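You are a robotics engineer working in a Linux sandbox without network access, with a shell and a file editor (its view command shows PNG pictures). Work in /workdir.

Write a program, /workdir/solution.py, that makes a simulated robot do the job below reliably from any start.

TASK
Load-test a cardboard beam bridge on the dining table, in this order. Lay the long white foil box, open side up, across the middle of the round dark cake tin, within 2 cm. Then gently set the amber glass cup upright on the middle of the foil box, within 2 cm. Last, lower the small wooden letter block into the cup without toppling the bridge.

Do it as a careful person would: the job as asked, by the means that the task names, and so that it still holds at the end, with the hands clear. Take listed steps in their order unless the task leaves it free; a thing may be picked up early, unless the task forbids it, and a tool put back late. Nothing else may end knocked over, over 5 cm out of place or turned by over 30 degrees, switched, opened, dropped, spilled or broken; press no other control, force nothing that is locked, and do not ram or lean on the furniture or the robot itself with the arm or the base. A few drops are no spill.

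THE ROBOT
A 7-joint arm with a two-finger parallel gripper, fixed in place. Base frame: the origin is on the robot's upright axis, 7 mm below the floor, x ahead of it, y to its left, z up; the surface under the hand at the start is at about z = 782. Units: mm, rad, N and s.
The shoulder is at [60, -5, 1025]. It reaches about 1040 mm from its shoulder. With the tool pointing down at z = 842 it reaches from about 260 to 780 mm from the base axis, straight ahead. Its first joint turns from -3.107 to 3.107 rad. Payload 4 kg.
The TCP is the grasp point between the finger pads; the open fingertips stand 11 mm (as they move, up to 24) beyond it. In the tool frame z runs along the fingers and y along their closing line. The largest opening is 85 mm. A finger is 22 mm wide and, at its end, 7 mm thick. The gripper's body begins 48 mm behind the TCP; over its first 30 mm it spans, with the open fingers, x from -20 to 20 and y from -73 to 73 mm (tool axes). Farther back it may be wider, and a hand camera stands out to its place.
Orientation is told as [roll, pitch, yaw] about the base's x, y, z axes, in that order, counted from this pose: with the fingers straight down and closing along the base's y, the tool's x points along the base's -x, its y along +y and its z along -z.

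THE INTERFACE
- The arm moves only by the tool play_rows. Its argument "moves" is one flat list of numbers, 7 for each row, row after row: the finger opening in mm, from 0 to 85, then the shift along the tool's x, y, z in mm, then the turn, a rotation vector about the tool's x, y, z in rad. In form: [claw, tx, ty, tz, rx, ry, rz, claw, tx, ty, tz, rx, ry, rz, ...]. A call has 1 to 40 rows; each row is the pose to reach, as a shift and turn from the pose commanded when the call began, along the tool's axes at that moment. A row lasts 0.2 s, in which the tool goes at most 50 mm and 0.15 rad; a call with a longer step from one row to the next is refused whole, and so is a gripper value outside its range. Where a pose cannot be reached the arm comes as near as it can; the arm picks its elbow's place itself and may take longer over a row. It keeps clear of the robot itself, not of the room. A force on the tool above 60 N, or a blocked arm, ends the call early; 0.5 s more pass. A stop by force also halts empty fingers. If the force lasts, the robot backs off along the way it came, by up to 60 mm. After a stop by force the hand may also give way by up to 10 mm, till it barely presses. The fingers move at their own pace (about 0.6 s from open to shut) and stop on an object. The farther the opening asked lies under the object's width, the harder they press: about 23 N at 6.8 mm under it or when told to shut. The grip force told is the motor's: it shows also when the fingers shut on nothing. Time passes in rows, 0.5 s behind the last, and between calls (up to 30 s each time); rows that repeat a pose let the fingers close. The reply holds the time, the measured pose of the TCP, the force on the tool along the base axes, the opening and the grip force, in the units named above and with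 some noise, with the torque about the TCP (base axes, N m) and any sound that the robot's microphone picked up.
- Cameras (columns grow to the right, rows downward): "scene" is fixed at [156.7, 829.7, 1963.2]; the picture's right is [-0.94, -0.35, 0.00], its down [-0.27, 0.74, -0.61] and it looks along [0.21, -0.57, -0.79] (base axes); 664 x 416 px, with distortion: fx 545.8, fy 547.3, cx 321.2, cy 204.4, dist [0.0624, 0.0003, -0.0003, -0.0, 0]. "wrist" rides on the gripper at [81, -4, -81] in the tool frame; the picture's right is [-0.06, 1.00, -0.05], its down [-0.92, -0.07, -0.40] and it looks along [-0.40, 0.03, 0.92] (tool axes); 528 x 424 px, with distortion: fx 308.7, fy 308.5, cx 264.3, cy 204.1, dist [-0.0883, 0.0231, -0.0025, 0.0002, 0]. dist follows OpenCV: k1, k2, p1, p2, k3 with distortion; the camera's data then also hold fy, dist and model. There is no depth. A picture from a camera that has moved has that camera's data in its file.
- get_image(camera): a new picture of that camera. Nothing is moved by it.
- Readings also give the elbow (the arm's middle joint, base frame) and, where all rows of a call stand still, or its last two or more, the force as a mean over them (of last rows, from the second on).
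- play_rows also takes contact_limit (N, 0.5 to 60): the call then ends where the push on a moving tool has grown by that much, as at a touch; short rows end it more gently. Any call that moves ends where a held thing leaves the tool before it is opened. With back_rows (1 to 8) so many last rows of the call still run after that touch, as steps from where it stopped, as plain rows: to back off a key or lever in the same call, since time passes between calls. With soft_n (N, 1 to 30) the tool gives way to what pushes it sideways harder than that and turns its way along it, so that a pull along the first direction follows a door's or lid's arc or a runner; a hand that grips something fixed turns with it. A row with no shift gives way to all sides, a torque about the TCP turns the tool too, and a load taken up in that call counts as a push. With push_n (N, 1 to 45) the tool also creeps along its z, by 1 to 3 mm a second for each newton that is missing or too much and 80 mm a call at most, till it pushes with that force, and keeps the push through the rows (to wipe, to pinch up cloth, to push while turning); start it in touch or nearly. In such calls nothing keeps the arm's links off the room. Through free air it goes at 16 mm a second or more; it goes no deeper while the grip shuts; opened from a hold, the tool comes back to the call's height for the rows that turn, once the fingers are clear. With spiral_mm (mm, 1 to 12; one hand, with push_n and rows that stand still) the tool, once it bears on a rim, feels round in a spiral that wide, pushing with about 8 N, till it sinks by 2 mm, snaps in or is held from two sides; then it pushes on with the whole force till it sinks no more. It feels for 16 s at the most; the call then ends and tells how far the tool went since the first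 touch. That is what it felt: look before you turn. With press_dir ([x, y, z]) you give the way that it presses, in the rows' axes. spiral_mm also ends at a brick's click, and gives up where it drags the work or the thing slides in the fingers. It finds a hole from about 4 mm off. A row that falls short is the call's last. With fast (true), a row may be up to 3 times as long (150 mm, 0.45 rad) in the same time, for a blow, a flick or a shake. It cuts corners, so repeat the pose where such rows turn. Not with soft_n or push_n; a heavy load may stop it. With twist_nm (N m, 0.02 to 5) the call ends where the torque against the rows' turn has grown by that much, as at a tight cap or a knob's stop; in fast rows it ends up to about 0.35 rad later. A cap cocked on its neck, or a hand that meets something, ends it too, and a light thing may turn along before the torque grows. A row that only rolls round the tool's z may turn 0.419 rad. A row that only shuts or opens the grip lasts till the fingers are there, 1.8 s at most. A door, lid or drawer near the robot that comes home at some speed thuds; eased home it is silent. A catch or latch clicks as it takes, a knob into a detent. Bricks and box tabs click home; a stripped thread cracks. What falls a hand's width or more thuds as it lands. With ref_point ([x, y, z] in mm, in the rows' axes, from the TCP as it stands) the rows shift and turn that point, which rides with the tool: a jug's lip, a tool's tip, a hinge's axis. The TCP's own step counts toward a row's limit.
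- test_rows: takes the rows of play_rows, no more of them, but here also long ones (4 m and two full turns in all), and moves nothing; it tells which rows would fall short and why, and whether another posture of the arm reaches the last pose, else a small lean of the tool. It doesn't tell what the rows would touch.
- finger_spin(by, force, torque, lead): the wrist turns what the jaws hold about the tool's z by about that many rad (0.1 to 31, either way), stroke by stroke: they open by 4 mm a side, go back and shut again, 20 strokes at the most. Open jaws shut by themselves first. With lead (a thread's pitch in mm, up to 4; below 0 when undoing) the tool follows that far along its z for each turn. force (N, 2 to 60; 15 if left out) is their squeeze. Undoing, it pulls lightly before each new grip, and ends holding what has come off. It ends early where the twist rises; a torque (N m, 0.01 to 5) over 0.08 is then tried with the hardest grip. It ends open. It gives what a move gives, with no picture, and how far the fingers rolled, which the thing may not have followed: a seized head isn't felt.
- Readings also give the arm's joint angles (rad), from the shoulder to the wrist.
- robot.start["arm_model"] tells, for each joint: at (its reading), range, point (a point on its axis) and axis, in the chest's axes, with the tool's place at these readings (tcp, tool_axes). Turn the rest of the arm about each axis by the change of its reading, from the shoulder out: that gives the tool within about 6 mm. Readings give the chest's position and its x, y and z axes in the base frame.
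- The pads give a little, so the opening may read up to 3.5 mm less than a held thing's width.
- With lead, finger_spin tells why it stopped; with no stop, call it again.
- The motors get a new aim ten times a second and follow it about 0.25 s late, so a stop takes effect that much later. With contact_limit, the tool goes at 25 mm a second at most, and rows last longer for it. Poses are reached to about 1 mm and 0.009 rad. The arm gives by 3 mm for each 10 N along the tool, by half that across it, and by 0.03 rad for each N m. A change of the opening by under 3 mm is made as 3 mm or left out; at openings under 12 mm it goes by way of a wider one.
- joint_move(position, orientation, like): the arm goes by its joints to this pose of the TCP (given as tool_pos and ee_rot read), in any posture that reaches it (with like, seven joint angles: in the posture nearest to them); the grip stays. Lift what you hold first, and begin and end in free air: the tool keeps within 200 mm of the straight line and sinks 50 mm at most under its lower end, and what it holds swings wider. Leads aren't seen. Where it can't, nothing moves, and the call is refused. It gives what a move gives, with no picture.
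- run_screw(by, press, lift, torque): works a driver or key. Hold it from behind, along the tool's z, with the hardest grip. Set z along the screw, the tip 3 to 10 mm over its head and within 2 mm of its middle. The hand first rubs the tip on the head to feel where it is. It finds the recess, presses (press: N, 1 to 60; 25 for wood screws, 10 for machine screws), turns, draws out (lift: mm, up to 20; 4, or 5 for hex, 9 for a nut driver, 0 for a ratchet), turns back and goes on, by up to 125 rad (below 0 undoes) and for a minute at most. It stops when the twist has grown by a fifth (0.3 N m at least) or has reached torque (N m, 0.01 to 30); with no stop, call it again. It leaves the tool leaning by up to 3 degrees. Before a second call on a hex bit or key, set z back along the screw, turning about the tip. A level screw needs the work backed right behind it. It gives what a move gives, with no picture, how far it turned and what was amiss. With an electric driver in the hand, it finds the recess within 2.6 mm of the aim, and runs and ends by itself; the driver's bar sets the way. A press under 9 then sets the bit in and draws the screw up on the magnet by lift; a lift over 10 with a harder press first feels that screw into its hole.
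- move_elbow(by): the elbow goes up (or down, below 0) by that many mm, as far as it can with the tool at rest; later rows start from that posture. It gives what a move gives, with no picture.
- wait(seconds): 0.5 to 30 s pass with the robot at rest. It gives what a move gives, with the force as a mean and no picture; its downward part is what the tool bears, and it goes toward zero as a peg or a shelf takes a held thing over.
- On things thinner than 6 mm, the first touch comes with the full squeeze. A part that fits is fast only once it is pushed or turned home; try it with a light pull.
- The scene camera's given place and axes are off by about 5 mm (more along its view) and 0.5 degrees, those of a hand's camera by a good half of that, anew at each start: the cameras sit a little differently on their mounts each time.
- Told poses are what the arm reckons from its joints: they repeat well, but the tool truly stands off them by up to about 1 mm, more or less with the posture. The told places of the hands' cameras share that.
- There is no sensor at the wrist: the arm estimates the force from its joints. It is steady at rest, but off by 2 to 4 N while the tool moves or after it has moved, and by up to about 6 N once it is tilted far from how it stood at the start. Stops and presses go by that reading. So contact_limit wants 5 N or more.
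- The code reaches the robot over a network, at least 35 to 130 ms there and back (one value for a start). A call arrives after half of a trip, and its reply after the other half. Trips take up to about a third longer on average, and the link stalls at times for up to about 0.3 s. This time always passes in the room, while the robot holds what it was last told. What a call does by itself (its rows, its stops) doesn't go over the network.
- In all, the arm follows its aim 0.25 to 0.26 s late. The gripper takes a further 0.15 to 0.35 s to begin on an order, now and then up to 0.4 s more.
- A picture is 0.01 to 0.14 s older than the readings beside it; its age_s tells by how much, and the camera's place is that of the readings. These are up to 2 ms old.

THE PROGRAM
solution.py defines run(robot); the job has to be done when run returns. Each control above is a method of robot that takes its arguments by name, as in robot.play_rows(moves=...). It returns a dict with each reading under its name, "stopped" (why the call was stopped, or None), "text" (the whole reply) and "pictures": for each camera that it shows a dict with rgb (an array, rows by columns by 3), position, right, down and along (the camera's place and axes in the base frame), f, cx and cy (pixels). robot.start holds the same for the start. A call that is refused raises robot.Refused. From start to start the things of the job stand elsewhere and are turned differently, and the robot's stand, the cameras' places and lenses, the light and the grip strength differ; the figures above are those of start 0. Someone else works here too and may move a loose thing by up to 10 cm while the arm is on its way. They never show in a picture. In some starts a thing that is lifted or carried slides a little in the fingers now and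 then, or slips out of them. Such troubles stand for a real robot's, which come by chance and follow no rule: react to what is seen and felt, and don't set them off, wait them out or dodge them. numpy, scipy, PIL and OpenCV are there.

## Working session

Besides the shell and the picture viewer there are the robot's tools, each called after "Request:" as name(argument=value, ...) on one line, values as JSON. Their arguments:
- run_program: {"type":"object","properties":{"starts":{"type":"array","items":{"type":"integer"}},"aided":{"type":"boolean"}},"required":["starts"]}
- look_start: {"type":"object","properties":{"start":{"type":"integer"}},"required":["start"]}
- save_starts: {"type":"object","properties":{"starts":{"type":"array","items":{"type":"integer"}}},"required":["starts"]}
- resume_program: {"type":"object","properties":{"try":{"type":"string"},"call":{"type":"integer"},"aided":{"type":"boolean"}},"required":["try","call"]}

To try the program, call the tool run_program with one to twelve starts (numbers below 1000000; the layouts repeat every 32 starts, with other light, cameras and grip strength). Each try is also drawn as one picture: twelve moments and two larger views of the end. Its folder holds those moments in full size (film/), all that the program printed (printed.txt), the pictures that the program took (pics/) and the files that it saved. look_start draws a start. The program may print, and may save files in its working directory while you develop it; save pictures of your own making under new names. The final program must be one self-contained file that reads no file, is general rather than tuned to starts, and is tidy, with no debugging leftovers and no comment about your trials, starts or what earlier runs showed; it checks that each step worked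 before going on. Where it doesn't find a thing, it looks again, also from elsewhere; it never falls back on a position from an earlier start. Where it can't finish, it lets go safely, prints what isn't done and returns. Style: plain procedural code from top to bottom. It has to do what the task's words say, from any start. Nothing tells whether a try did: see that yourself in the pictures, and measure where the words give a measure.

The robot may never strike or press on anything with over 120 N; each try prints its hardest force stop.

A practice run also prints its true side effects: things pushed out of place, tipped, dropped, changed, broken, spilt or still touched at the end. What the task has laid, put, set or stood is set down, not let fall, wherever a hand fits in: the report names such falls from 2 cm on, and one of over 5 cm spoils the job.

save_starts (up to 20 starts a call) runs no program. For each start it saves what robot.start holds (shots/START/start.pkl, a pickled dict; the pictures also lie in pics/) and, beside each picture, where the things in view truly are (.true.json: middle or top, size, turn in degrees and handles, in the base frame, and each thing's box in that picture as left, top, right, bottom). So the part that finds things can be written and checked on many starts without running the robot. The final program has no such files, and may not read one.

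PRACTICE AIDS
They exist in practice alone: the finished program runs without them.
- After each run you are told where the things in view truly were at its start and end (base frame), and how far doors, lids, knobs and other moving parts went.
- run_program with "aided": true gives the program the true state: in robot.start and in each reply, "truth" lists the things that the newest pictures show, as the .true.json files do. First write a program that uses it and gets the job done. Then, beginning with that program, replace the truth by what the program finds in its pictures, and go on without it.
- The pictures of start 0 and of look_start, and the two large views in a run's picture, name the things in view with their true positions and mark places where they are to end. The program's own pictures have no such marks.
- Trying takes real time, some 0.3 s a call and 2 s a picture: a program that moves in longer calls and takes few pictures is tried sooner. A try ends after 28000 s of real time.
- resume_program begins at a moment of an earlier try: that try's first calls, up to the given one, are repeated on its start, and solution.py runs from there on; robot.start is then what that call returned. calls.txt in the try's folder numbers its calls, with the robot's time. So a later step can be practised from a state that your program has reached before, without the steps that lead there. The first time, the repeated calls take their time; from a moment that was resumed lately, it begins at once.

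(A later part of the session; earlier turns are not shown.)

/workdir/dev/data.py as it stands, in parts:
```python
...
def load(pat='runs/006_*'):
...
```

```bash
cd /workdir && cat final.py
```

```text
"""Load-test a beam bridge: foil box across the cake tin, glass cup on the box, letter block into the cup.

Units are mm, rad and N, in the base frame. An attitude is [yaw, tilt about x, tilt about y]. The hand's pose is
position + attitude; a thing's pose is the middle of its foot + attitude + size factor.
Things are found by matching their outlines with the wrist camera's pictures.
"""
import cv2
import numpy as np
from scipy.ndimage import gaussian_filter1d
from scipy.optimize import least_squares
from scipy.spatial.transform import Rotation

UP = np.array([0.0, 0.0, 1.0])
FINGERS_DOWN = np.diag([-1.0, 1.0, -1.0])
SHOULDER = np.array([60.0, 0.0, 1025.0])
WRIST_LENGTH, WRIST_REACH = 309.5, 720.0
HOME = np.array([420.0, 0.0, 1200.0, -1.5 * np.pi, 0.0, 0.0])
HOME_POSTURE = [0.0, 0.2, 0.0, 1.2, 0.0, 1.7, -1.57]
LOOKOUTS = [np.array([x, y, 1180.0, np.radians(yaw), 0.0, 0.0]) for x, y, yaw in
            [(500, -100, -270), (500, 50, -270), (500, 200, -270), (450, 300, -315), (450, 0, -345), (450, -200, -345)]]

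STEPS = ["box", "cup", "block"]
RESTS_ON = {"box": "tin", "cup": "box", "block": "cup"}
HEIGHT = {"tin": 75.0, "box": 48.0, "cup": 81.0, "block": 35.0}
CUP_RADIUS, CUP_FLOOR = 59.3, 5.0
CUP_MIDDLE = 9.5  # from the bowl's axis toward the handle
TOLERANCE, RELAY_FROM = 20.0, 10.0
ROUNDS = 12

# Per thing: camera distance, height of the last look before the grasp, and openings to approach, hold and release.
DISTANCE = {"tin": 420, "box": 360, "cup": 240, "block": 230}
HOVER = {"box": 80, "cup": 50, "block": 50}
OPENINGS = {"box": (85, 48, 70), "cup": (36, 6, 30), "block": (60, 35, 40)}

hand = {}
scene = {}


class Setback(Exception):
    """A step went wrong in a way that a fresh look and another attempt can mend."""


# ---------------------------------------------------------------- geometry

def heading(angle):
    return np.array([np.cos(angle), np.sin(angle), 0.0])


def azimuth(point):
    return np.arctan2(point[1] - SHOULDER[1], point[0] - SHOULDER[0])


def nearest(angle, reference, period=2 * np.pi):
    return angle + period * round((reference - angle) / period)


def lean(angle, toward):
    return angle * np.array([0.0, -np.sin(toward), np.cos(toward)])


def turn(attitude):
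    yaw, tilt_x, tilt_y = attitude
    return (Rotation.from_rotvec([tilt_x, tilt_y, 0]) * Rotation.from_rotvec([0, 0, yaw])).as_matrix()


def tool_axes(pose):
    return turn(pose[3:6]) @ FINGERS_DOWN


def placed(pose, points):
    return pose[:3] + pose[6] * np.asarray(points) @ turn(pose[3:6]).T


def at_height(pose, z):
    return np.r_[pose[:2], z, pose[3:]]


def drawn_back(pose, distance):
    return np.r_[pose[:3] - distance * tool_axes(pose)[:, 2], pose[3:]]


def top(name):
    return placed(scene[name], HEIGHT[name] * UP)


def attitude_of(axes, yaw_near):
    swing = np.cross(UP, axes[:, 2])
    tilt = swing / np.sinc(np.arctan2(np.linalg.norm(swing), axes[2, 2]) / np.pi)
    level = Rotation.from_rotvec(-tilt).as_matrix() @ axes
    return np.r_[nearest(np.arctan2(level[1, 0], level[0, 0]), yaw_near), tilt[:2]]


def measured_pose(reply):
    """The hand's pose in a reply; the yaw is unwrapped so that it follows the last joint."""
    yaw_near = azimuth(reply["tool_pos"]) + reply["joint angles"][6] - np.pi
    return np.r_[reply["tool_pos"], attitude_of(Rotation.from_euler("xyz", reply["ee_rot"]).as_matrix(), yaw_near)]


# ---------------------------------------------------------------- what the things look like

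def circle(radius, z, count):
    angles = np.linspace(0, 2 * np.pi, count, endpoint=False)
    return [(radius * heading(a) + z * UP, heading(a + np.pi / 2)) for a in angles]


def lines(corners, count):
    corners = np.array(corners, float)
    return [(a + (b - a) * (k + 0.5) / count, b - a) for a, b in zip(corners, corners[1:]) for k in range(count)]


def cue(channel, marks, probes, contrast, sharp=True, facing=None):
    """At each mark (point, tangent), the channel is higher at the first offset across the line than at the others."""
    points, tangents = map(np.array, zip(*marks))
    return dict(channel=channel, points=points, tangents=tangents, probes=np.array(probes, float), contrast=contrast,
                sharp=sharp, facing=facing)


def letter_frame(normal, across):
    corners = [HEIGHT["block"] / 2 * (UP + normal) + 14.2 * (a * across + b * np.cross(normal, across))
               for a, b in [(1, -1), (1, 1), (-1, 1), (-1, -1), (1, -1)]]
    return cue("red", lines(corners, 4), (0, -2.3, 2.3), 0.15, facing=normal)


BOX_SIDES = lines([(-145, -16, 47), (145, -16, 47)], 16) + lines([(145, 16, 47), (-145, 16, 47)], 16)
BOX_ENDS = lines([(149, -12, 47), (149, 12, 47)], 2) + lines([(-149, 12, 47), (-149, -12, 47)], 2)
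CUES = {
    "tin": [cue("light", circle(104.5, 75, 48), (2.5, -2.5, -2.5), 0.3),
            cue("light", circle(104.5, 75, 24), (28, -25, -70), 0.5, sharp=False),
            cue("amber", circle(104.5, 75, 24), (22, -6, -40), 0.3, sharp=False)],
    "box": [cue("light", BOX_SIDES, (2, -2, -2), 0.4),
            cue("vivid", BOX_SIDES[::2] + BOX_ENDS, (26, -8, -14), 0.25, sharp=False)],
    "cup": [cue("amber", circle(CUP_RADIUS, HEIGHT["cup"], 72), (0, -3.5, 3.5), 0.15)],
    "block": [letter_frame(UP, heading(0)), cue("red", circle(4.5, 35, 12), (0, 24, -33), 0.2, sharp=False)]
             + [letter_frame(heading(k * np.pi / 2), UP) for k in range(4)],
}
HANDLE = cue("amber", lines([(r, 0, z) for r, z in [(65, 66), (79, 66), (88, 61), (93, 50), (92, 39), (86, 29),
                                                    (77, 22), (65, 20)]], 2), (0, -7, 7), 0.35)
CUP_FOOT = cue("amber", circle(30.5, 3, 48), (0, -3.5, 3.5), 0.15)
OPEN_FINGERS = cue("unmasked", lines([(11, -42.5, 22), (11, -42.5, -10), (-11, -42.5, -10), (-11, -49, -10)], 6)
                   + lines([(-11, 49, -10), (-11, 42.5, -10), (11, 42.5, -10), (11, 42.5, 22)], 6), (0.8, -0.8, -0.8), 0.4)
YAWS = {"tin": [0.0], "box": np.radians(np.arange(0, 180, 1.5)), "cup": [0.0], "block": np.radians(np.arange(0, 90, 10))}
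FREEDOM = {"tin": [20, 20, 6, 0, 0, 0, 0.01], "box": [20, 20, 0, 0.2, 0, 0, 0],
           "cup": [20, 20, 6, 0, 0, 0, 0.015], "block": [20, 20, 6, 0.2, 0, 0, 0.015]}
REACHES = {"tin": (7, 4, 2.4, 2), "box": (7, 4, 3), "cup": (7, 4, 2.4, 2), "block": (4, 2, 1.8)}
# Per thing: least score of the coarse search, and least share of the outline that the fine fit has to confirm.
LEAST_SCORE = {"tin": 1.0, "box": 1.2, "cup": 0.2, "block": 0.9}
LEAST_SHARE = {"tin": 0.45, "box": 0.55, "cup": 0.6, "block": 0.6}


# ---------------------------------------------------------------- seeing

def project(view, points):
    seen = (points - view["eye"]) @ view["axes"].T
    depth = np.maximum(seen[..., 2], 1.0)
    x, y = np.clip(seen[..., 0] / depth, -1.5, 1.5), np.clip(seen[..., 1] / depth, -1.5, 1.5)
    k1, k2, p1, p2, k3 = view["dist"]
    r2 = np.minimum(x * x + y * y, 2.0)
    radial = 1 + r2 * (k1 + r2 * (k2 + r2 * k3))
    column = view["f"] * (x * radial + 2 * p1 * x * y + p2 * (r2 + 2 * x * x)) + view["cx"]
    row = view["fy"] * (y * radial + 2 * p2 * x * y + p1 * (r2 + 2 * y * y)) + view["cy"]
    return np.stack([column, row], -1).astype(np.float32)


def sample(view, channel, points):
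    return cv2.remap(view[channel], project(view, points), None, cv2.INTER_LINEAR, borderValue=np.nan)


def make_view(picture, reply):
    """A picture's camera data and its logarithmic colour channels, with NaN where the fingers hide the scene."""
    pose = measured_pose(reply)
    view = dict(picture, hand=pose, eye=picture["position"] + tool_axes(pose) @ hand["mount_error"],
                axes=np.array([picture["right"], picture["down"], picture["along"]]))
    red, green, blue = cv2.split(np.log(cv2.GaussianBlur(picture["rgb"].astype(np.float32), (0, 0), 0.7) + 20))
    gap = reply["finger_gap"]
    tip = np.interp(gap, [0, 35, 50, 70, 85], [24, 22.5, 20.3, 15.8, 11])
    pad = [(12, -1, 1), (12, 12, 1), (12, -1, -40), (12, 16, -40)]
    linkage = [(20, 2, -40), (20, 20, -34), (15, 38, -38), (20, 2, -70), (15, 55, -70)]
    hidden = np.zeros_like(red)
    for part in (pad, linkage):
        for side in (-1, 1):
            corners = np.array([(face * x, side * (gap / 2 + y), tip + z) for x, y, z in part for face in (-1, 1)])
            hull = cv2.convexHull(project(view, pose[:3] + corners @ tool_axes(pose).T))
            cv2.fillConvexPoly(hidden, hull.astype(np.int32), np.nan)
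    view["unmasked"] = (red + green + blue) / 3
    view["light"] = view["unmasked"] + hidden
    view["amber"] = 0.6 * red + 0.4 * green - blue + hidden
    view["red"] = np.maximum(red - 1.6 * green + 0.6 * blue, -0.2) + hidden
    view["vivid"] = np.maximum(red - blue, green - red) + hidden
    return view


def outline(view, look, pose):
    """A cue's points and their directions across the line as the camera sees it; None on an averted face."""
    points, axes = placed(pose, look["points"]), turn(pose[3:6])
    rays = points - view["eye"]
    if look["facing"] is not None and -rays[0] @ axes @ look["facing"] < 0.4 * np.linalg.norm(rays[0]):
        return None
    across = np.cross(rays, look["tangents"] @ axes.T)
    return points, across / np.linalg.norm(across, axis=1, keepdims=True)


def response(view, look, points, across, shifts):
    """How well the picture bears out a cue, for each of its points (rows) shifted across the line (columns)."""
    high, low, other = (sample(view, look["channel"], points[:, None] + (shifts + probe)[:, None] * across[:, None])
                        / look["contrast"] for probe in look["probes"])
    return np.minimum(high - (low + other) / 2, 2 * (high - np.maximum(low, other)) + 0.3)


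def level_grid(middle, span, pitch):
    steps = pitch * np.arange(-int(span / pitch), int(span / pitch) + 1)
    return middle + np.stack(np.broadcast_arrays(steps[:, None], steps[None, :], 0), -1)


def handle_yaw(view, cup):
    yaws = np.radians(np.arange(0, 360, 2))
    scores = [np.clip(np.nan_to_num(response(view, HANDLE, *outline(view, HANDLE, np.r_[cup[:3], yaw, cup[4:]]),
                                             np.zeros(1))), 0, 1.5).mean() for yaw in yaws]
    return yaws[gaussian_filter1d(scores, 1.5, mode="wrap").argmax()]


def sweep(view, name, guess, span):
    """Coarse search on the level of the guess: the best score and its pose."""
    looks, pitch = CUES[name], 1.5 if name == "block" else 2.5
    middle = guess[:3] + HEIGHT[name] * UP
    margin = int((np.abs(looks[0]["points"]).max() + 50) / pitch)
    grid = level_grid(middle, span + margin * pitch, pitch)
    size = len(grid) - 2 * margin
    maps = {channel: sample(view, channel, grid) for channel in {look["channel"] for look in looks}}
    results = []
    for yaw in YAWS[name]:
        pose = np.r_[guess[:3], yaw, 0, 0, 1]
        score = np.zeros((size, size), np.float32)
        for look in looks:
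            seen = outline(view, look, pose)
            if seen is None:
                continue
            rays = seen[0][:, None] + look["probes"][:, None] * seen[1][:, None] - view["eye"]
            spots = view["eye"] + rays * (middle[2] - view["eye"][2]) / rays[..., 2:] - middle
            for cells in np.clip(np.round(spots[..., :2] / pitch).astype(int) + margin, 0, 2 * margin):
                high, low, other = (maps[look["channel"]][i:i + size, j:j + size] for i, j in cells)
                score += np.minimum(np.fmax(high - np.maximum(low, other), 0) / look["contrast"], 1) / len(spots)
        i, j = np.unravel_index(score.argmax(), score.shape)
        results.append((score[i, j], np.r_[grid[i + margin, j + margin, :2], pose[2:]]))
    score, pose = max(results, key=lambda result: result[0])
    if name == "cup":
        pose[3] = handle_yaw(view, pose)
    if name == "tin":
        pose[3] = azimuth(pose)  # the bridge is to point away from the robot
    return score, pose


def fit(views, looks, guess, freedom, reaches):
    """Fine fit of a pose, each entry free by about `freedom`: the pose and the share of its outline that shows."""
    def misfit(change):
        shifts = np.sum((placed(guess + change[:7] * freedom, model) - edges) * directions, 1) + levers @ change[7:]
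        return np.r_[weights * shifts / 0.6, change]

    pose, change = guess, np.zeros(10)
    for reach in reaches:
        shifts = np.arange(-reach, reach + 0.1, 0.2)
        marks, shares = [], []
        for view in views:
            shares.append(0.0)
            for look in looks:
                seen = outline(view, look, pose) if look["sharp"] else None
                if seen is None:
                    continue
                points, across = seen
                # The last three unknowns let the camera sit turned a little on its mount.
                lever = 0.004 * np.cross(points - view["hand"][:3], across) @ tool_axes(view["hand"])
                turned = lever @ change[7:]
                profile = response(view, look, points + turned[:, None] * across, across, shifts)
                visible = np.isfinite(profile).all(1)
                profile = gaussian_filter1d(np.nan_to_num(profile), 3, mode="nearest")
                peak = shifts[profile.argmax(1)]
                weight = np.clip(profile.max(1), 0, 1) * visible * (np.abs(peak) < reach - 0.1)
                marks.append((look["points"], points + (turned + peak)[:, None] * across, across, lever, weight))
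                confirmed = np.sum((weight > 0.4) & (np.abs(peak) < 0.65 * reach))
                shares[-1] = max(shares[-1], confirmed / max(visible.sum(), 0.3 * len(points)))
        if not marks:
            return guess, 0.0
        model, edges, directions, levers, weights = map(np.concatenate, zip(*marks))
        change = least_squares(misfit, change, loss="soft_l1").x
        pose = guess + change[:7] * freedom
    return pose, min(shares)


def refit(views, name, guess):
    """The thing's exact pose, or None if it doesn't show at about the guess."""
    pose, share = fit(views, CUES[name], guess, FREEDOM[name], REACHES[name])
    return pose if share >= LEAST_SHARE[name] else None


def unmoved(view, name, leeway):
    """Whether a thing's outline still shows within the leeway of where it was."""
    pose, share = fit([view], CUES[name], scene[name], [20, 20, 6, FREEDOM[name][3], 0, 0, 0], REACHES[name])
    points, across = outline(view, CUES[name][0], scene[name])
    shifts = np.sum((placed(pose, CUES[name][0]["points"]) - points) * across, 1)
    in_sight = 0.6 if hand["holds"] == "cup" else 1.0
    return share >= in_sight * LEAST_SHARE[name] and np.percentile(np.abs(shifts), 70) < leeway


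def centred_box(view, box):
    """The box's pose, slid along its length to lie midway between the ends of its two white side walls."""
    along = np.arange(-240.0, 241.0)
    stripes = np.stack(np.broadcast_arrays(along[:, None], [-21, -19, -17, -10, 10, 17, 19, 21], 47.0), -1)
    light = sample(view, "light", placed(box, stripes)).T
< truncated lines 309-312 >
...relate(walled, template).argmax() - 70, 0, 0]), box[3:]]


def spot(view, name, guess, span, strictness=1.0):
    """Search a view around the guess and note the thing's pose in the scene; tells whether it was found."""
    score, pose = sweep(view, name, guess, span)
    pose = refit([view], name, pose) if score >= strictness * LEAST_SCORE[name] else None
    if pose is None:
        return False
    scene[name] = centred_box(view, pose) if name == "box" else pose
    return True


def cup_in_hand(view):
    """The held cup's pose: it may have slid down in the pinch and swung about it."""
    cup, grasp = scene["cup"], hand["grasp"]
    pinch = (grasp[:3] - cup[:3]) @ turn(cup[3:6]) / cup[6]
    looks = [dict(look, points=look["points"] - pinch) for look in CUES["cup"] + [CUP_FOOT]]
    guess = np.r_[view["hand"][:3], cup[3] + view["hand"][3] - grasp[3], 0, 0, cup[6]]
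    pose, share = fit([view], looks, guess, [0.3, 0.3, 8, 0.03, 0.1, 0.1, 0], (14, 10, 7, 4, 2.4, 2))
    if share < 0.35:
        raise Setback("the cup hangs askew in the fingers")
    return np.r_[placed(pose, -pinch), pose[3:]]


def mount_error(views):
    """How far the camera sits off its told place, in tool axes, going by where the open fingers show."""
    view = dict(views[0], unmasked=np.mean([view["unmasked"] for view in views], 0))
    pose, _ = fit([view], [OPEN_FINGERS], np.r_[view["hand"], 1], [4, 4, 4, 0, 0, 0, 0], (8, 4, 2, 1.6))
    return (view["hand"][:3] - pose[:3]) @ tool_axes(view["hand"])


def table_height(views):
    """The level on which neighbouring views agree best."""
    levels, agreement = np.arange(660.0, 900.0, 2.0), []
    for z in levels:
        grid = level_grid(np.array([620.0, 100.0, z]), 300, 4)
        slopes = [np.tanh(np.diff(sample(view, "amber", grid), axis=1) / 0.03) for view in views]
        agreement.append(sum(np.nansum(a * b) for a, b in zip(slopes, slopes[1:])))
    return levels[np.argmax(agreement)]


# ---------------------------------------------------------------- moving

def within_reach(pose):
    return np.linalg.norm(drawn_back(pose, WRIST_LENGTH)[:3] - SHOULDER) <= WRIST_REACH


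def reachable(pose):
    """The pose with the hand leaning toward the robot as far as the arm's length demands."""
    leaning = (np.r_[pose[:3], pose[3:] - lean(angle, azimuth(pose))] for angle in np.arange(0, 0.9, 0.01))
    return next(filter(within_reach, leaning), pose)


def take_reading(reply):
    hand.update(reply=reply, pose=measured_pose(reply))
    name = hand["holds"]
    if name and (reply["finger_gap"] < 1 or reply["gripper_force"] < 3):
        hand["holds"] = None
        raise Setback(f"the {name} is not between the fingers")


def move(robot, goals, step=40.0, touch=None):
    """Go through the goals on straight lines, `step` mm a row. Tells whether a push of `touch` N ended the move."""
    path = [hand["pose"]]
    for goal in goals:
        start, span = path[-1], reachable(goal) - path[-1]
        count = int(max(np.linalg.norm(span[:3]) / step, np.linalg.norm(span[3:]) / 0.12)) + 1
        path += [start + span * (k + 1) / count for k in range(count)]
    for first in range(1, len(path), 40):
        axes, rows = tool_axes(hand["pose"]), []
        for pose in path[first:first + 40]:
            rows += [hand["grip"], *(pose[:3] - hand["pose"][:3]) @ axes,
                     *Rotation.from_matrix(axes.T @ tool_axes(pose)).as_rotvec()]
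        reply = robot.play_rows(moves=[float(value) for value in rows], **({"contact_limit": touch} if touch else {}))
        take_reading(reply)
        stop = reply["stopped"] or ""
        if "left the tool" in stop:
            raise Setback(stop)
        if stop and touch:
            return True
        if stop:
            raise RuntimeError(stop)
        if np.linalg.norm((hand["pose"] - pose)[:3]) > 10:
            raise Setback("the arm fell short of its goal")
    return False


def travel(robot, goal):
    """Take the empty hand to the goal, passing over the height of the loaded bridge."""
    cruise = max(hand["pose"][2], goal[2], scene["table"] + 250)
    if hand["pose"][2] < cruise - 10:
        move(robot, [at_height(hand["pose"], cruise)])
    hand["grip"] = 85
    move(robot, [at_height(goal, cruise), goal])


def set_grip(robot, *openings):
    hand["grip"] = openings[-1]
    take_reading(robot.play_rows(moves=[value for opening in openings for value in [float(opening), 0, 0, 0, 0, 0, 0] * 3]))


def squeeze_gently(robot, width):
    """Shut a little further each time until cardboard is just held. The fingers make no step under 3 mm."""
    for opening in np.arange(width, width - 8, -0.7):
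        set_grip(robot, opening + 3.3, opening)
        if hand["reply"]["gripper_force"] >= 12:
            return


def take_picture(robot):
    return robot.get_image(camera="wrist")["pictures"]["wrist"]


def take_view(robot):
    return make_view(take_picture(robot), hand["reply"])


# ---------------------------------------------------------------- finding things

def working_yaw(name, pose):
    """Of the hand's yaws that suit a thing, the one that suits the last joint's range."""
    across, around, period = {"tin": (0, -245, 180), "box": (0, -245, 180), "cup": (90, -300, 180),
                              "block": (0, -280, 90)}[name]
    relative = nearest(np.degrees(pose[3] - azimuth(pose)) + across, around, period)
    return azimuth(pose) + np.radians(max(relative, -352))


def viewpoint(name, pose):
    """The hand's pose from which the camera has the thing in the open part of its picture."""
    for angle in np.arange(0, 0.9, 0.02):
        attitude = np.r_[working_yaw(name, pose), 0, 0] - lean(angle, azimuth(pose))
        sight = turn(attitude) @ FINGERS_DOWN @ (hand["camera"] + DISTANCE[name] * hand["gaze"])
        goal = np.r_[placed(pose, HEIGHT[name] * UP) - sight, attitude]
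        if within_reach(goal):
            break
    return goal


def seat(name):
    """The upright pose in which a thing belongs on the one below it."""
    below = scene[RESTS_ON[name]]
    foot = placed(below, CUP_FLOOR * UP) if name == "block" else top(RESTS_ON[name])
    return np.r_[foot, below[3], 0, 0, 1]


def off_seat(name):
    """How far a thing's middle lies from its seat; infinite if it is on another level."""
    offset = placed(scene[name], [CUP_MIDDLE * (name == "cup"), 0, 0]) - seat(name)[:3]
    return np.linalg.norm(offset[:2]) if abs(offset[2]) < 20 else np.inf


def look_closely(robot, name, pose):
    """Centre the camera on a thing that lies on the table near the pose, or on its seat: the view, or None."""
    for _ in range(4):
        goal = viewpoint(name, pose)
        travel(robot, goal)
        view = take_view(robot)
        if pose[2] > scene["table"] + 40:
            found = spot(view, name, pose, 60, strictness=0.5)
        else:
            found = spot(view, name, at_height(pose, scene["table"]), 160, strictness=1.0 if name == "box" else 0.5)
        if not found:
            return None
        pose = scene[name]
        change = viewpoint(name, pose) - goal
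        if np.linalg.norm(change[:3]) < 35 and abs(change[3]) < 0.3:
            break
    return view


def likeliest(views, name):
    """Where overviews suggest that a thing lies on the table, or None."""
    score, pose = max((sweep(view, name, at_height(view["hand"], scene["table"]), 400) for view in views),
                      key=lambda result: result[0])
    return pose if score >= LEAST_SCORE[name] else None


def locate(robot, name):
    """Find a thing where it was last seen, else from one lookout after the other; gives a close view of it."""
    for lookout in [None] + LOOKOUTS:
        pose = scene.get(name)
        if lookout is not None:
            travel(robot, lookout)
            pose = likeliest([take_view(robot)], name)
        view = None if pose is None else look_closely(robot, name, pose)
        if view is not None:
            return view
    raise RuntimeError(f"the {name} is nowhere to be seen")


# ---------------------------------------------------------------- the job

def survey(robot):
    """Take up the working posture, then learn the camera's seating, the table's height and where the things are."""
    camera, start = robot.start["pictures"]["wrist"], hand["pose"]
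    hand["camera"] = (camera["position"] - start[:3]) @ tool_axes(start)
    hand["gaze"] = (camera["along"] - 0.1 * np.array(camera["down"])) @ tool_axes(start)
    move(robot, [at_height(start, HOME[2]), np.r_[HOME[:3], start[3], 0, 0]])
    take_reading(robot.joint_move(position=HOME[:3].tolist(), orientation=[0, 0, nearest(HOME[3], 0)], like=HOME_POSTURE))
    shots = []
    for lookout in LOOKOUTS[:3]:
        move(robot, [lookout])
        shots.append((take_picture(robot), hand["reply"]))
    hand["mount_error"] = mount_error([make_view(*shot) for shot in shots])
    views = [make_view(*shot) for shot in shots]
    scene["table"] = table_height(views)
    for name in HEIGHT:
        scene[name] = likeliest(views, name)


def next_step(robot, done):
    """Check the bridge from the bottom up and keep `done` up to date; gives a view of the first thing out of place."""
    overview = locate(robot, "tin")
    for count, name in enumerate(STEPS):
        leeway = TOLERANCE if name in done else RELAY_FROM
        if not spot(overview, name, seat(name), 60, strictness=0.5) or off_seat(name) > leeway:
            del done[count:]
            view = locate(robot, name)
            if off_seat(name) > leeway:
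                if name == "box" and spot(view, "cup", seat("cup"), 60):
                    raise RuntimeError("the box has shifted under the cup")
                return view
        if name not in done:
            done.append(name)
    return None


def grasp_pose(name):
    """The box is held across its middle, the cup by its rim opposite the handle, the block by its top third."""
    pose = scene[name]
    attitude = np.r_[working_yaw(name, pose), 0, 0]
    if name == "cup":
        side = nearest(attitude[0] + np.pi / 2, pose[3] + np.pi, np.pi)
        rim = top(name) + (CUP_RADIUS - 0.5) * pose[6] * heading(side)
        return drawn_back(np.r_[rim, attitude + lean(0.1, side)], -6)
    return np.r_[top(name) + (9.5 if name == "block" else -17) * UP, attitude]


def pick(robot, name, first_view):
    opening, width, _ = OPENINGS[name]
    hand["grip"] = opening
    move(robot, [drawn_back(grasp_pose(name), HOVER[name])], step=30)
    view = take_view(robot)
    pose = refit([first_view, view], name, scene[name]) if unmoved(view, name, 6) else None
    if pose is None:
        raise Setback(f"the {name} has moved")
    scene[name] = pose
    if move(robot, [grasp_pose(name)], step=5, touch=8):
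        raise Setback(f"the fingers met something on the way to the {name}")
    if not unmoved(take_view(robot), name, 5 if name == "box" else 3):
        raise Setback(f"the {name} has moved")
    if name == "box":
        squeeze_gently(robot, width)
    else:
        set_grip(robot, max(width - 7, 0))
    if abs(hand["reply"]["finger_gap"] - width) > 4.5 or hand["reply"]["gripper_force"] < 8:
        set_grip(robot, opening)
        raise Setback(f"the fingers didn't close on the {name} properly")
    hand.update(holds=name, grasp=hand["pose"])


def seating_pose(name, thing, holding):
    """The hand's pose that puts a thing on its seat, given one pose of the thing and of the hand holding it."""
    goal = seat(name)
    period = np.pi / 2 if name == "block" else np.pi
    goal[3] = nearest(goal[3], thing[3] + working_yaw(name, goal) - holding[3], period)
    foot = placed(goal, [-CUP_MIDDLE * (name == "cup"), 0, 0])
    rotation = turn(goal[3:6]) @ turn(thing[3:6]).T
    attitude = attitude_of(rotation @ turn(holding[3:]), holding[3] + goal[3] - thing[3])
    return np.r_[foot + rotation @ (holding[:3] - thing[:3]), attitude]


def lower(robot, goal, beyond):
    """Ease the held thing down to the goal and at most so far beyond; tells whether it touched down."""
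    if move(robot, [at_height(goal, goal[2] + 20)], step=5, touch=8):
        return True
    return move(robot, [at_height(goal, goal[2] - beyond)], step=1.1, touch=5)


def release(robot):
    name, hand["holds"] = hand["holds"], None
    set_grip(robot, OPENINGS[name][2])
    move(robot, [drawn_back(hand["pose"], 60)], step=10)


def place(robot, name):
    below, thing, holding = RESTS_ON[name], scene[name], hand["grasp"]
    clearance = 25 + (HEIGHT["cup"] - CUP_FLOOR) * (name == "block")
    for _ in range(3):
        goal = seating_pose(name, thing, holding)
        move(robot, [at_height(hand["pose"], goal[2] + clearance), at_height(goal, goal[2] + clearance)], step=15)
        view = take_view(robot)
        if unmoved(view, below, 6):
            break
        if below != "tin" or not spot(view, below, scene[below], 130, strictness=0.5):
            raise Setback(f"the {below} has moved")
    else:
        raise Setback(f"the {below} keeps moving")
    if name == "cup":
        goal = seating_pose(name, cup_in_hand(view), hand["pose"])
    # Any deeper into the cup, the gripper's linkage would wedge in the rim.
    touched = lower(robot, goal, 0 if name == "block" else 10)
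    if hand["pose"][2] > goal[2] + 19 or not (touched or name == "block"):
        raise Setback(f"the {name} didn't come to rest on its seat")
    scene[name] = seat(name)
    release(robot)


def back_off(robot):
    """Put a held thing back where it was taken from, and draw the hand clear."""
    clear = at_height(hand["pose"], hand["pose"][2] + 60)
    move(robot, [clear], step=15)
    if hand["holds"]:
        grasp = hand["grasp"]
        cruise = max(clear[2], scene["table"] + 275 * (hand["holds"] == "block"))
        move(robot, [at_height(clear, cruise), at_height(grasp, cruise), at_height(grasp, grasp[2] + 90)], step=15)
        lower(robot, grasp, 10)
        release(robot)


def recover(robot):
    try:
        back_off(robot)
    except (Setback, RuntimeError, robot.Refused) as trouble:
        print(f"While backing off: {trouble}.")


def run(robot):
    scene.clear()
    hand.update(holds=None, grip=85, mount_error=np.zeros(3))
    take_reading(robot.start)
    done = []
    try:
        survey(robot)
        for _ in range(ROUNDS):
            try:
                view = next_step(robot, done)
                if done == STEPS:
                    break
                pick(robot, STEPS[len(done)], view)
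                place(robot, STEPS[len(done)])
            except Setback as setback:
                print(f"Setback: {setback}.")
                recover(robot)
    except (Setback, RuntimeError, robot.Refused) as trouble:
        print(f"Stopping: {trouble}.")
        recover(robot)
    if done != STEPS:
        print("Not done: placing the " + ", the ".join(STEPS[len(done):]) + ".")
    else:
        print("Done. Off the middle: " + ", ".join(f"{name} {off_seat(name):.0f} mm" for name in STEPS) + ".")
```

```bash
cd /workdir && ls runs | tail -30; cat dev/probe.py; cat dev/build.sh; cat dev/sum.py
```

```text
006_start9
007_start12
007_start13
007_start14
007_start27
008_start14
008_start15
008_start16
008_start17
008_start18
008_start19
008_start20
008_start21
008_start22
008_start23
008_start24
008_start27
009_start14
010_start25
010_start28
010_start29
010_start31
010_start32
010_start33
010_start34
010_start35
010_start46
010_start50
010_start53
010_start54


# ======== development probe ========
import pickle as _pickle, traceback as _tb
np.set_printoptions(precision=2, suppress=True, linewidth=220)
_LOG = []
_NAMES = dict(box='kitchen foil box', tin='cake tin', cup='ribbed glass cup', block='letter block')
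_T = {}
class _Proxy:
    def __init__(self, robot):
        self._r = robot; self.start = robot.start; self.Refused = robot.Refused
        _LOG.append(('start', {}, robot.start))
    def __getattr__(self, n):
        def call(**k):
            r = getattr(self._r, n)(**k)
            _LOG.append((n, k, r))
            for x in r.get('truth') or []: _T[x['name']] = x
            if 'tool_pos' in r:
                print(f'#{len(_LOG)-1}', n[:4], r['time_s'], r['tool_pos'], r['ee_rot'], 'F', r['ft_force'], 'g', r['finger_gap'], r['gripper_force'], 'j7', r['joint angles'][6], (r['stopped'] or '')[:40], *[l for l in r['text'].split('\n') if l.startswith('heard')])
            else: print(f'#{len(_LOG)-1}', 'picture', *[f"{k}:{_T[v]['centre']} {_T[v].get('yaw')} {_T[v].get('tilt')}" for k, v in _NAMES.items() if v in [x['name'] for x in r.get('truth') or []]])
            return r
        return call
_sweep, _fit, _run, _lower, _pick = sweep, fit, run, lower, pick
def sweep(view, name, guess, span):
    s, p = _sweep(view, name, guess, span); print(f'    sweep {name} span {span} score {s:.2f}', p[:4]); return s, p
def fit(views, looks, guess, freedom, *a):
    p, s = _fit(views, looks, guess, freedom, *a)
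    print('    fit', ([k for k in CUES if CUES[k] is looks] + ['other'])[0], len(views), f'share {s:.2f}', p, 'shift', (p - guess)[:3]); return p, s
def lower(robot, goal, *a):
    n = hand['holds']; t = _lower(robot, goal, *a); print('    LOWER', n, t, (hand['pose'] - goal)[:3]); return t
def pick(robot, name, *a):
    print('    PICK', name); return _pick(robot, name, *a)
def run(robot):
    try: _run(_Proxy(robot))
    except Exception: print('CRASH', _tb.format_exc())
    if 'REPLAY' not in globals():
        _pickle.dump(_LOG, open('log.pkl', 'wb'))
        print('.\n' + ' ' * 2600)
cd /workdir && cat final.py dev/probe.py > solution.py && python -c "import solution"
import sys,glob,pickle,re,numpy as np
for d in sorted(glob.glob('/workdir/runs/'+sys.argv[1]+'_*')):
    t=open(d+'/printed.txt').read(); L=pickle.load(open(d+'/log.pkl','rb'))
    ev=re.findall(r'^(?:Setback|Stopping|Not done|Done|CRASH|While).*',t,re.M)
    g=[(r['finger_gap'],r['gripper_force']) for n,k,r in L if n=='play_rows' and 40.1<k['moves'][-7]<56]
    low=[(a,round(float(c.split()[-1]),1)) for a,b,c in re.findall(r'LOWER (\w+) (\w+) \[(.*?) *\]',t)]
    print(d[14:],max(g,key=lambda x:x[1]) if g else '',low,re.findall(r'heard: (.*)',t),' '.join(ev).replace('Off the middle: ',''))
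```

```bash
cd /workdir && cat > dev/grips.py <<'E'
import sys,glob,pickle
for d in sorted(glob.glob('/workdir/runs/'+sys.argv[1]+'_*')):
    L=pickle.load(open(d+'/log.pkl','rb'))
    print(d)
    for i,(n,k,r) in enumerate(L):
        if n=='play_rows' and 39<k['moves'][-7]<56 and not any(k['moves'][-6:]):
            m=k['moves']
            print('  ',i,r['time_s'],[round(x,1) for x in m[::7]][::3],'gap',r['finger_gap'],'F',r['gripper_force'],r['ft_force'],r['stopped'],[l for l in r['text'].split('\n') if l.startswith('heard')])
E
python dev/grips.py 010
```

```text
/workdir/runs/010_start25
   17 42.9 [51.3, 48.0] gap 48.0 F 0.1 [0.4, 1.3, 2.2] None []
   18 44.7 [50.6, 47.3] gap 47.6 F 3.3 [0.4, 1.2, 2.2] None []
   19 46.5 [49.9, 46.6] gap 47.6 F 5.5 [0.2, 1.4, 2.2] None []
   20 48.6 [49.2, 45.9] gap 47.6 F 6.5 [0.5, 1.3, 2.5] None []
   21 50.6 [48.5, 45.2] gap 47.2 F 16.5 [0.5, 1.3, 2.6] None []
   58 139.1 [40.0] gap 39.6 F 0.0 [0.4, 0.1, 2.7] None []
/workdir/runs/010_start28
   17 36.3 [51.3, 48.0] gap 48.3 F 0.7 [-0.4, -0.5, 1.2] None []
   18 38.1 [50.6, 47.3] gap 48.1 F 2.1 [0.3, -0.6, 1.5] None []
   19 40.3 [49.9, 46.6] gap 47.6 F 3.2 [-0.1, -0.5, 0.9] None []
   20 42.9 [49.2, 45.9] gap 47.6 F 8.1 [0.0, -0.6, 0.7] None []
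   21 45.1 [48.5, 45.2] gap 47.6 F 7.6 [-0.3, -0.5, 0.6] None []
   22 47.3 [47.8, 44.5] gap 47.1 F 10.1 [-0.3, -0.5, 0.6] None []
   23 49.1 [47.1, 43.8] gap 47.1 F 14.7 [-0.8, -0.2, 1.0] None []
   60 136.9 [40.0] gap 40.0 F 0.1 [-0.8, 0.4, 0.1] None []
/workdir/runs/010_start29
   21 45.5 [51.3, 48.0] gap 48.2 F 0.5 [-0.5, 0.3, 1.5] None []
   22 47.2 [50.6, 47.3] gap 47.5 F 2.6 [-0.8, 0.4, 1.5] None []
   23 49.0 [49.9, 46.6] gap 47.5 F 5.8 [-0.5, 0.1, 1.1] None []
   24 51.4 [49.2, 45.9] gap 46.1 F 4.2 [0.0, 0.1, 1.5] stopped in row 6: the held thing left the tool; the commanded pose is now the measured one []
   25 53.2 [48.5, 45.2] gap 46.1 F 6.8 [-0.1, 0.4, 1.6] None []
   26 55.0 [47.8, 44.5] gap 46.1 F 8.3 [-0.4, 0.2, 1.3] None []
   27 57.5 [47.1, 43.8] gap 38.9 F 39.1 [-0.2, 0.2, 2.5] stopped in row 6: the held thing left the tool; the commanded pose is now the measured one ['heard: crack']
/workdir/runs/010_start31
   17 37.4 [51.3, 48.0] gap 48.4 F 0.0 [-1.4, -1.5, 0.8] None []
   18 39.3 [50.6, 47.3] gap 48.1 F 2.8 [-1.5, -1.7, 0.8] None []
   19 41.3 [49.9, 46.6] gap 47.6 F 4.0 [-1.5, -1.6, 0.7] None []
   20 43.6 [49.2, 45.9] gap 47.6 F 9.3 [-1.6, -1.6, 0.7] None []
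   21 45.4 [48.5, 45.2] gap 47.6 F 9.0 [-1.4, -1.6, 0.6] None []
   22 47.3 [47.8, 44.5] gap 47.3 F 14.7 [-1.4, -1.5, 0.8] None []
   34 74.4 [51.3, 48.0] gap 48.1 F 0.3 [-0.2, -0.8, 0.9] None []
   35 76.3 [50.6, 47.3] gap 47.6 F 3.4 [-0.2, -0.9, 0.6] None []
   36 78.1 [49.9, 46.6] gap 47.6 F 4.8 [0.3, -1.0, 1.2] None []
   37 80.9 [49.2, 45.9] gap 47.6 F 7.5 [-0.5, -1.0, 4.3] None []
   38 83.1 [48.5, 45.2] gap 47.3 F 9.9 [-0.6, -0.4, 0.5] None []
   39 85.0 [47.8, 44.5] gap 47.3 F 10.5 [-0.5, -0.5, 0.4] None []
   40 87.0 [47.1, 43.8] gap 47.3 F 15.3 [-0.3, -0.4, 0.0] None []
   77 175.1 [40.0] gap 40.0 F 0.1 [-1.9, -0.7, 0.2] None []
/workdir/runs/010_start32
   17 36.9 [51.3, 48.0] gap 48.0 F 0.1 [0.9, 0.2, 0.5] None []
   18 38.7 [50.6, 47.3] gap 47.5 F 3.9 [0.7, 0.5, 0.4] None []
   19 40.5 [49.9, 46.6] gap 47.5 F 6.2 [1.2, 0.2, 1.2] None []
   20 42.6 [49.2, 45.9] gap 47.5 F 7.0 [0.7, 0.3, 0.7] None []
   21 45.8 [48.5, 45.2] gap 45.6 F 0.4 [1.7, 0.7, 0.4] stopped in row 6: the held thing left the tool; the commanded pose is now the measured one ['heard: crack']
   22 47.6 [47.8, 44.5] gap 44.4 F 0.4 [1.7, 0.7, 0.2] None []
   23 49.4 [47.1, 43.8] gap 44.4 F 0.1 [1.6, 0.8, 0.2] None []
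   24 51.5 [46.4, 43.1] gap 43.2 F 0.2 [1.8, 0.9, 0.2] None []
   25 53.3 [45.7, 42.4] gap 42.4 F 0.1 [1.6, 0.8, 0.3] None []
   26 55.1 [45.0, 41.7] gap 42.4 F 0.0 [1.6, 0.7, 0.3] None []
   27 57.3 [44.3, 41.0] gap 41.2 F 0.1 [1.4, 0.9, 0.3] None []
   28 59.1 [43.6, 40.3] gap 40.8 F 1.8 [1.5, 1.0, 0.0] None []
/workdir/runs/010_start33
   17 37.4 [51.3, 48.0] gap 48.5 F 0.5 [-0.1, -0.8, 0.3] None []
   18 39.1 [50.6, 47.3] gap 48.0 F 3.2 [0.3, -1.1, 0.0] None []
   19 40.9 [49.9, 46.6] gap 47.5 F 6.2 [0.1, -0.7, -0.6] None []
   20 43.6 [49.2, 45.9] gap 43.9 F 39.0 [0.5, 0.1, 2.2] None []
   32 66.9 [51.3, 48.0] gap 48.5 F 0.2 [1.5, 0.8, 1.1] None []
   33 68.7 [50.6, 47.3] gap 47.3 F 0.1 [1.5, 0.7, 1.1] None []
   34 70.4 [49.9, 46.6] gap 46.3 F 0.1 [2.3, 2.0, 0.4] None []
   35 72.2 [49.2, 45.9] gap 46.3 F 0.1 [2.3, 1.9, 0.5] None []
   36 74.2 [48.5, 45.2] gap 45.1 F 0.1 [2.1, 2.1, 0.7] None []
   37 76.0 [47.8, 44.5] gap 44.9 F 3.7 [1.8, 1.8, 0.7] None []
   38 77.8 [47.1, 43.8] gap 44.9 F 6.2 [2.1, 1.9, 1.0] None []
   39 80.5 [46.4, 43.1] gap 43.2 F 10.7 [1.9, 1.5, 0.5] None ['heard: crack']
   40 82.6 [45.7, 42.4] gap 43.9 F 8.0 [1.9, 1.7, 0.6] None []
   41 84.7 [45.0, 41.7] gap 43.9 F 13.2 [1.4, 1.7, 3.4] None []
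   78 170.0 [40.0] gap 39.6 F 0.0 [-0.1, 0.7, 1.1] None []
/workdir/runs/010_start34
   17 44.6 [51.3, 48.0] gap 48.3 F 0.3 [-0.6, -0.6, 0.0] None []
   18 46.4 [50.6, 47.3] gap 47.7 F 2.6 [-1.0, -0.7, 0.3] None []
   19 48.2 [49.9, 46.6] gap 47.7 F 5.9 [0.2, -1.3, 0.4] None []
   20 51.0 [49.2, 45.9] gap 54.7 F 1.9 [0.2, -0.2, 0.2] stopped in row 6: the held thing left the tool; the commanded pose is now the measured one ['heard: crack']
   21 52.8 [48.5, 45.2] gap 45.4 F 0.0 [0.3, 0.0, -0.2] None []
   22 55.0 [47.8, 44.5] gap 44.8 F 1.6 [0.3, -0.2, 0.1] None []
   23 56.9 [47.1, 43.8] gap 44.5 F 5.3 [0.0, -0.2, 0.1] None []
   24 59.5 [46.4, 43.1] gap 44.2 F 0.0 [-0.6, -0.2, 0.2] stopped in row 6: the held thing left the tool; the commanded pose is now the measured one []
   25 61.5 [45.7, 42.4] gap 42.9 F 0.0 [-0.7, -0.1, 0.3] None []
   26 63.5 [45.0, 41.7] gap 41.9 F 0.1 [-0.7, -0.2, 0.3] None []
   27 65.4 [44.3, 41.0] gap 41.3 F 0.0 [-0.6, -0.2, 0.3] None []
   28 67.2 [43.6, 40.3] gap 40.0 F 0.1 [-0.6, -0.2, 0.1] None []
/workdir/runs/010_start35
   17 36.2 [51.3, 48.0] gap 48.3 F 0.2 [0.6, -0.2, -0.5] None []
   18 37.9 [50.6, 47.3] gap 48.1 F 2.2 [0.5, -1.2, -0.4] None []
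   19 39.9 [49.9, 46.6] gap 48.1 F 2.5 [0.5, -1.1, -0.3] None []
   20 41.9 [49.2, 45.9] gap 47.5 F 7.7 [0.5, -1.2, -0.3] None []
   21 43.7 [48.5, 45.2] gap 47.5 F 7.7 [0.4, -1.2, -0.1] None []
   22 45.6 [47.8, 44.5] gap 47.5 F 8.7 [0.6, -1.2, 0.0] None []
   23 47.4 [47.1, 43.8] gap 47.5 F 10.9 [0.3, -1.2, -0.1] None []
   24 49.4 [46.4, 43.1] gap 47.2 F 16.4 [0.3, -1.3, -0.4] None []
   72 154.0 [40.0] gap 40.0 F 0.1 [-0.8, -0.8, 0.6] None []
/workdir/runs/010_start46
   17 36.8 [51.3, 48.0] gap 48.4 F 0.2 [-1.4, -0.5, 0.1] None []
   18 38.5 [50.6, 47.3] gap 48.1 F 2.1 [-1.5, 0.8, 0.3] None []
   19 40.7 [49.9, 46.6] gap 48.1 F 2.5 [-1.2, 0.1, 0.0] None []
   20 42.8 [49.2, 45.9] gap 47.6 F 8.6 [-1.3, 0.1, -0.1] None []
   21 44.6 [48.5, 45.2] gap 47.6 F 8.6 [-1.3, 0.2, 0.3] None []
   22 46.3 [47.8, 44.5] gap 47.6 F 13.1 [-1.6, 0.3, 0.0] None []
   82 165.6 [40.0] gap 40.0 F 0.1 [-0.8, -0.3, -1.2] None []
/workdir/runs/010_start50
   17 46.8 [51.3, 48.0] gap 47.9 F 0.1 [-0.1, 1.3, 0.2] None []
   18 48.6 [50.6, 47.3] gap 47.9 F 4.3 [-0.1, 1.5, 0.5] None []
   19 50.8 [49.9, 46.6] gap 47.6 F 6.2 [0.1, 1.4, 0.3] None []
   20 53.0 [49.2, 45.9] gap 47.6 F 13.1 [-0.1, 1.5, 0.5] None []
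   57 138.7 [40.0] gap 40.8 F 0.0 [0.0, 0.2, 1.5] None []
/workdir/runs/010_start53
   17 38.0 [51.3, 48.0] gap 48.4 F 0.7 [-1.1, 0.7, 1.1] None []
   18 39.8 [50.6, 47.3] gap 48.0 F 3.6 [-1.1, 0.3, 1.5] None []
   19 42.9 [49.9, 46.6] gap 46.3 F 55.0 [-1.1, -1.0, 2.0] stopped in row 6: the held thing left the tool; the commanded pose is now the measured one []
   41 76.7 [51.3, 48.0] gap 48.0 F 0.1 [-0.4, -0.7, -0.1] None []
   42 78.5 [50.6, 47.3] gap 47.2 F 1.6 [-0.5, -1.2, -0.9] None []
   43 80.2 [49.9, 46.6] gap 47.2 F 4.5 [-0.3, -0.2, -0.8] None []
   44 83.2 [49.2, 45.9] gap 47.2 F 1.9 [-0.3, -0.1, -0.7] stopped in row 6: the held thing left the tool; the commanded pose is now the measured one []
   45 85.4 [48.5, 45.2] gap 46.3 F 14.5 [-0.3, -0.1, -0.1] None []
   82 165.3 [40.0] gap 40.5 F 0.0 [-1.1, 0.0, 1.0] None []
/workdir/runs/010_start54
   17 38.5 [51.3, 48.0] gap 48.4 F 0.0 [2.6, -1.2, 0.1] None []
   18 40.7 [50.6, 47.3] gap 48.0 F 0.8 [2.2, -0.9, -0.2] None []
   19 42.6 [49.9, 46.6] gap 48.0 F 1.5 [1.6, -0.8, -0.1] None []
   20 44.8 [49.2, 45.9] gap 47.6 F 5.6 [1.4, -0.7, -0.2] None []
   21 46.6 [48.5, 45.2] gap 47.6 F 5.6 [1.4, -0.7, 0.0] None []
   22 48.4 [47.8, 44.5] gap 47.6 F 7.5 [1.6, -0.6, -0.3] None []
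   23 50.4 [47.1, 43.8] gap 47.6 F 9.5 [0.8, -0.8, -0.2] None []
   24 52.4 [46.4, 43.1] gap 47.6 F 10.6 [0.8, -0.5, 0.0] None []
   25 54.6 [45.7, 42.4] gap 47.6 F 11.5 [1.9, -0.7, -0.5] None []
   26 56.8 [45.0, 41.7] gap 47.6 F 11.7 [1.6, -0.8, -0.8] None []
   27 58.8 [44.3, 41.0] gap 47.2 F 15.5 [1.8, -0.6, -0.1] None []
   39 84.0 [51.3, 48.0] gap 48.4 F 0.0 [2.5, -1.4, -0.8] None []
   40 85.7 [50.6, 47.3] gap 48.0 F 0.8 [2.5, -1.4, -0.8] None []
   41 87.7 [49.9, 46.6] gap 48.0 F 1.9 [2.5, -1.4, -0.8] None []
   42 89.9 [49.2, 45.9] gap 47.6 F 5.3 [2.5, -1.4, -0.8] None []
   43 91.7 [48.5, 45.2] gap 47.6 F 5.2 [2.4, -1.5, -0.7] None []
   44 93.4 [47.8, 44.5] gap 47.6 F 7.7 [1.9, -1.4, -0.9] None []
   45 95.6 [47.1, 43.8] gap 47.6 F 9.3 [2.9, -1.4, -1.0] None []
   46 97.7 [46.4, 43.1] gap 47.6 F 10.9 [2.3, -1.4, -1.0] None []
   47 99.7 [45.7, 42.4] gap 47.6 F 11.0 [1.5, -1.5, -0.3] None []
   48 102.0 [45.0, 41.7] gap 47.6 F 12.3 [1.3, -1.3, -1.0] None []
   85 189.0 [40.0] gap 40.0 F 0.1 [2.3, -0.9, 1.2] None []
```

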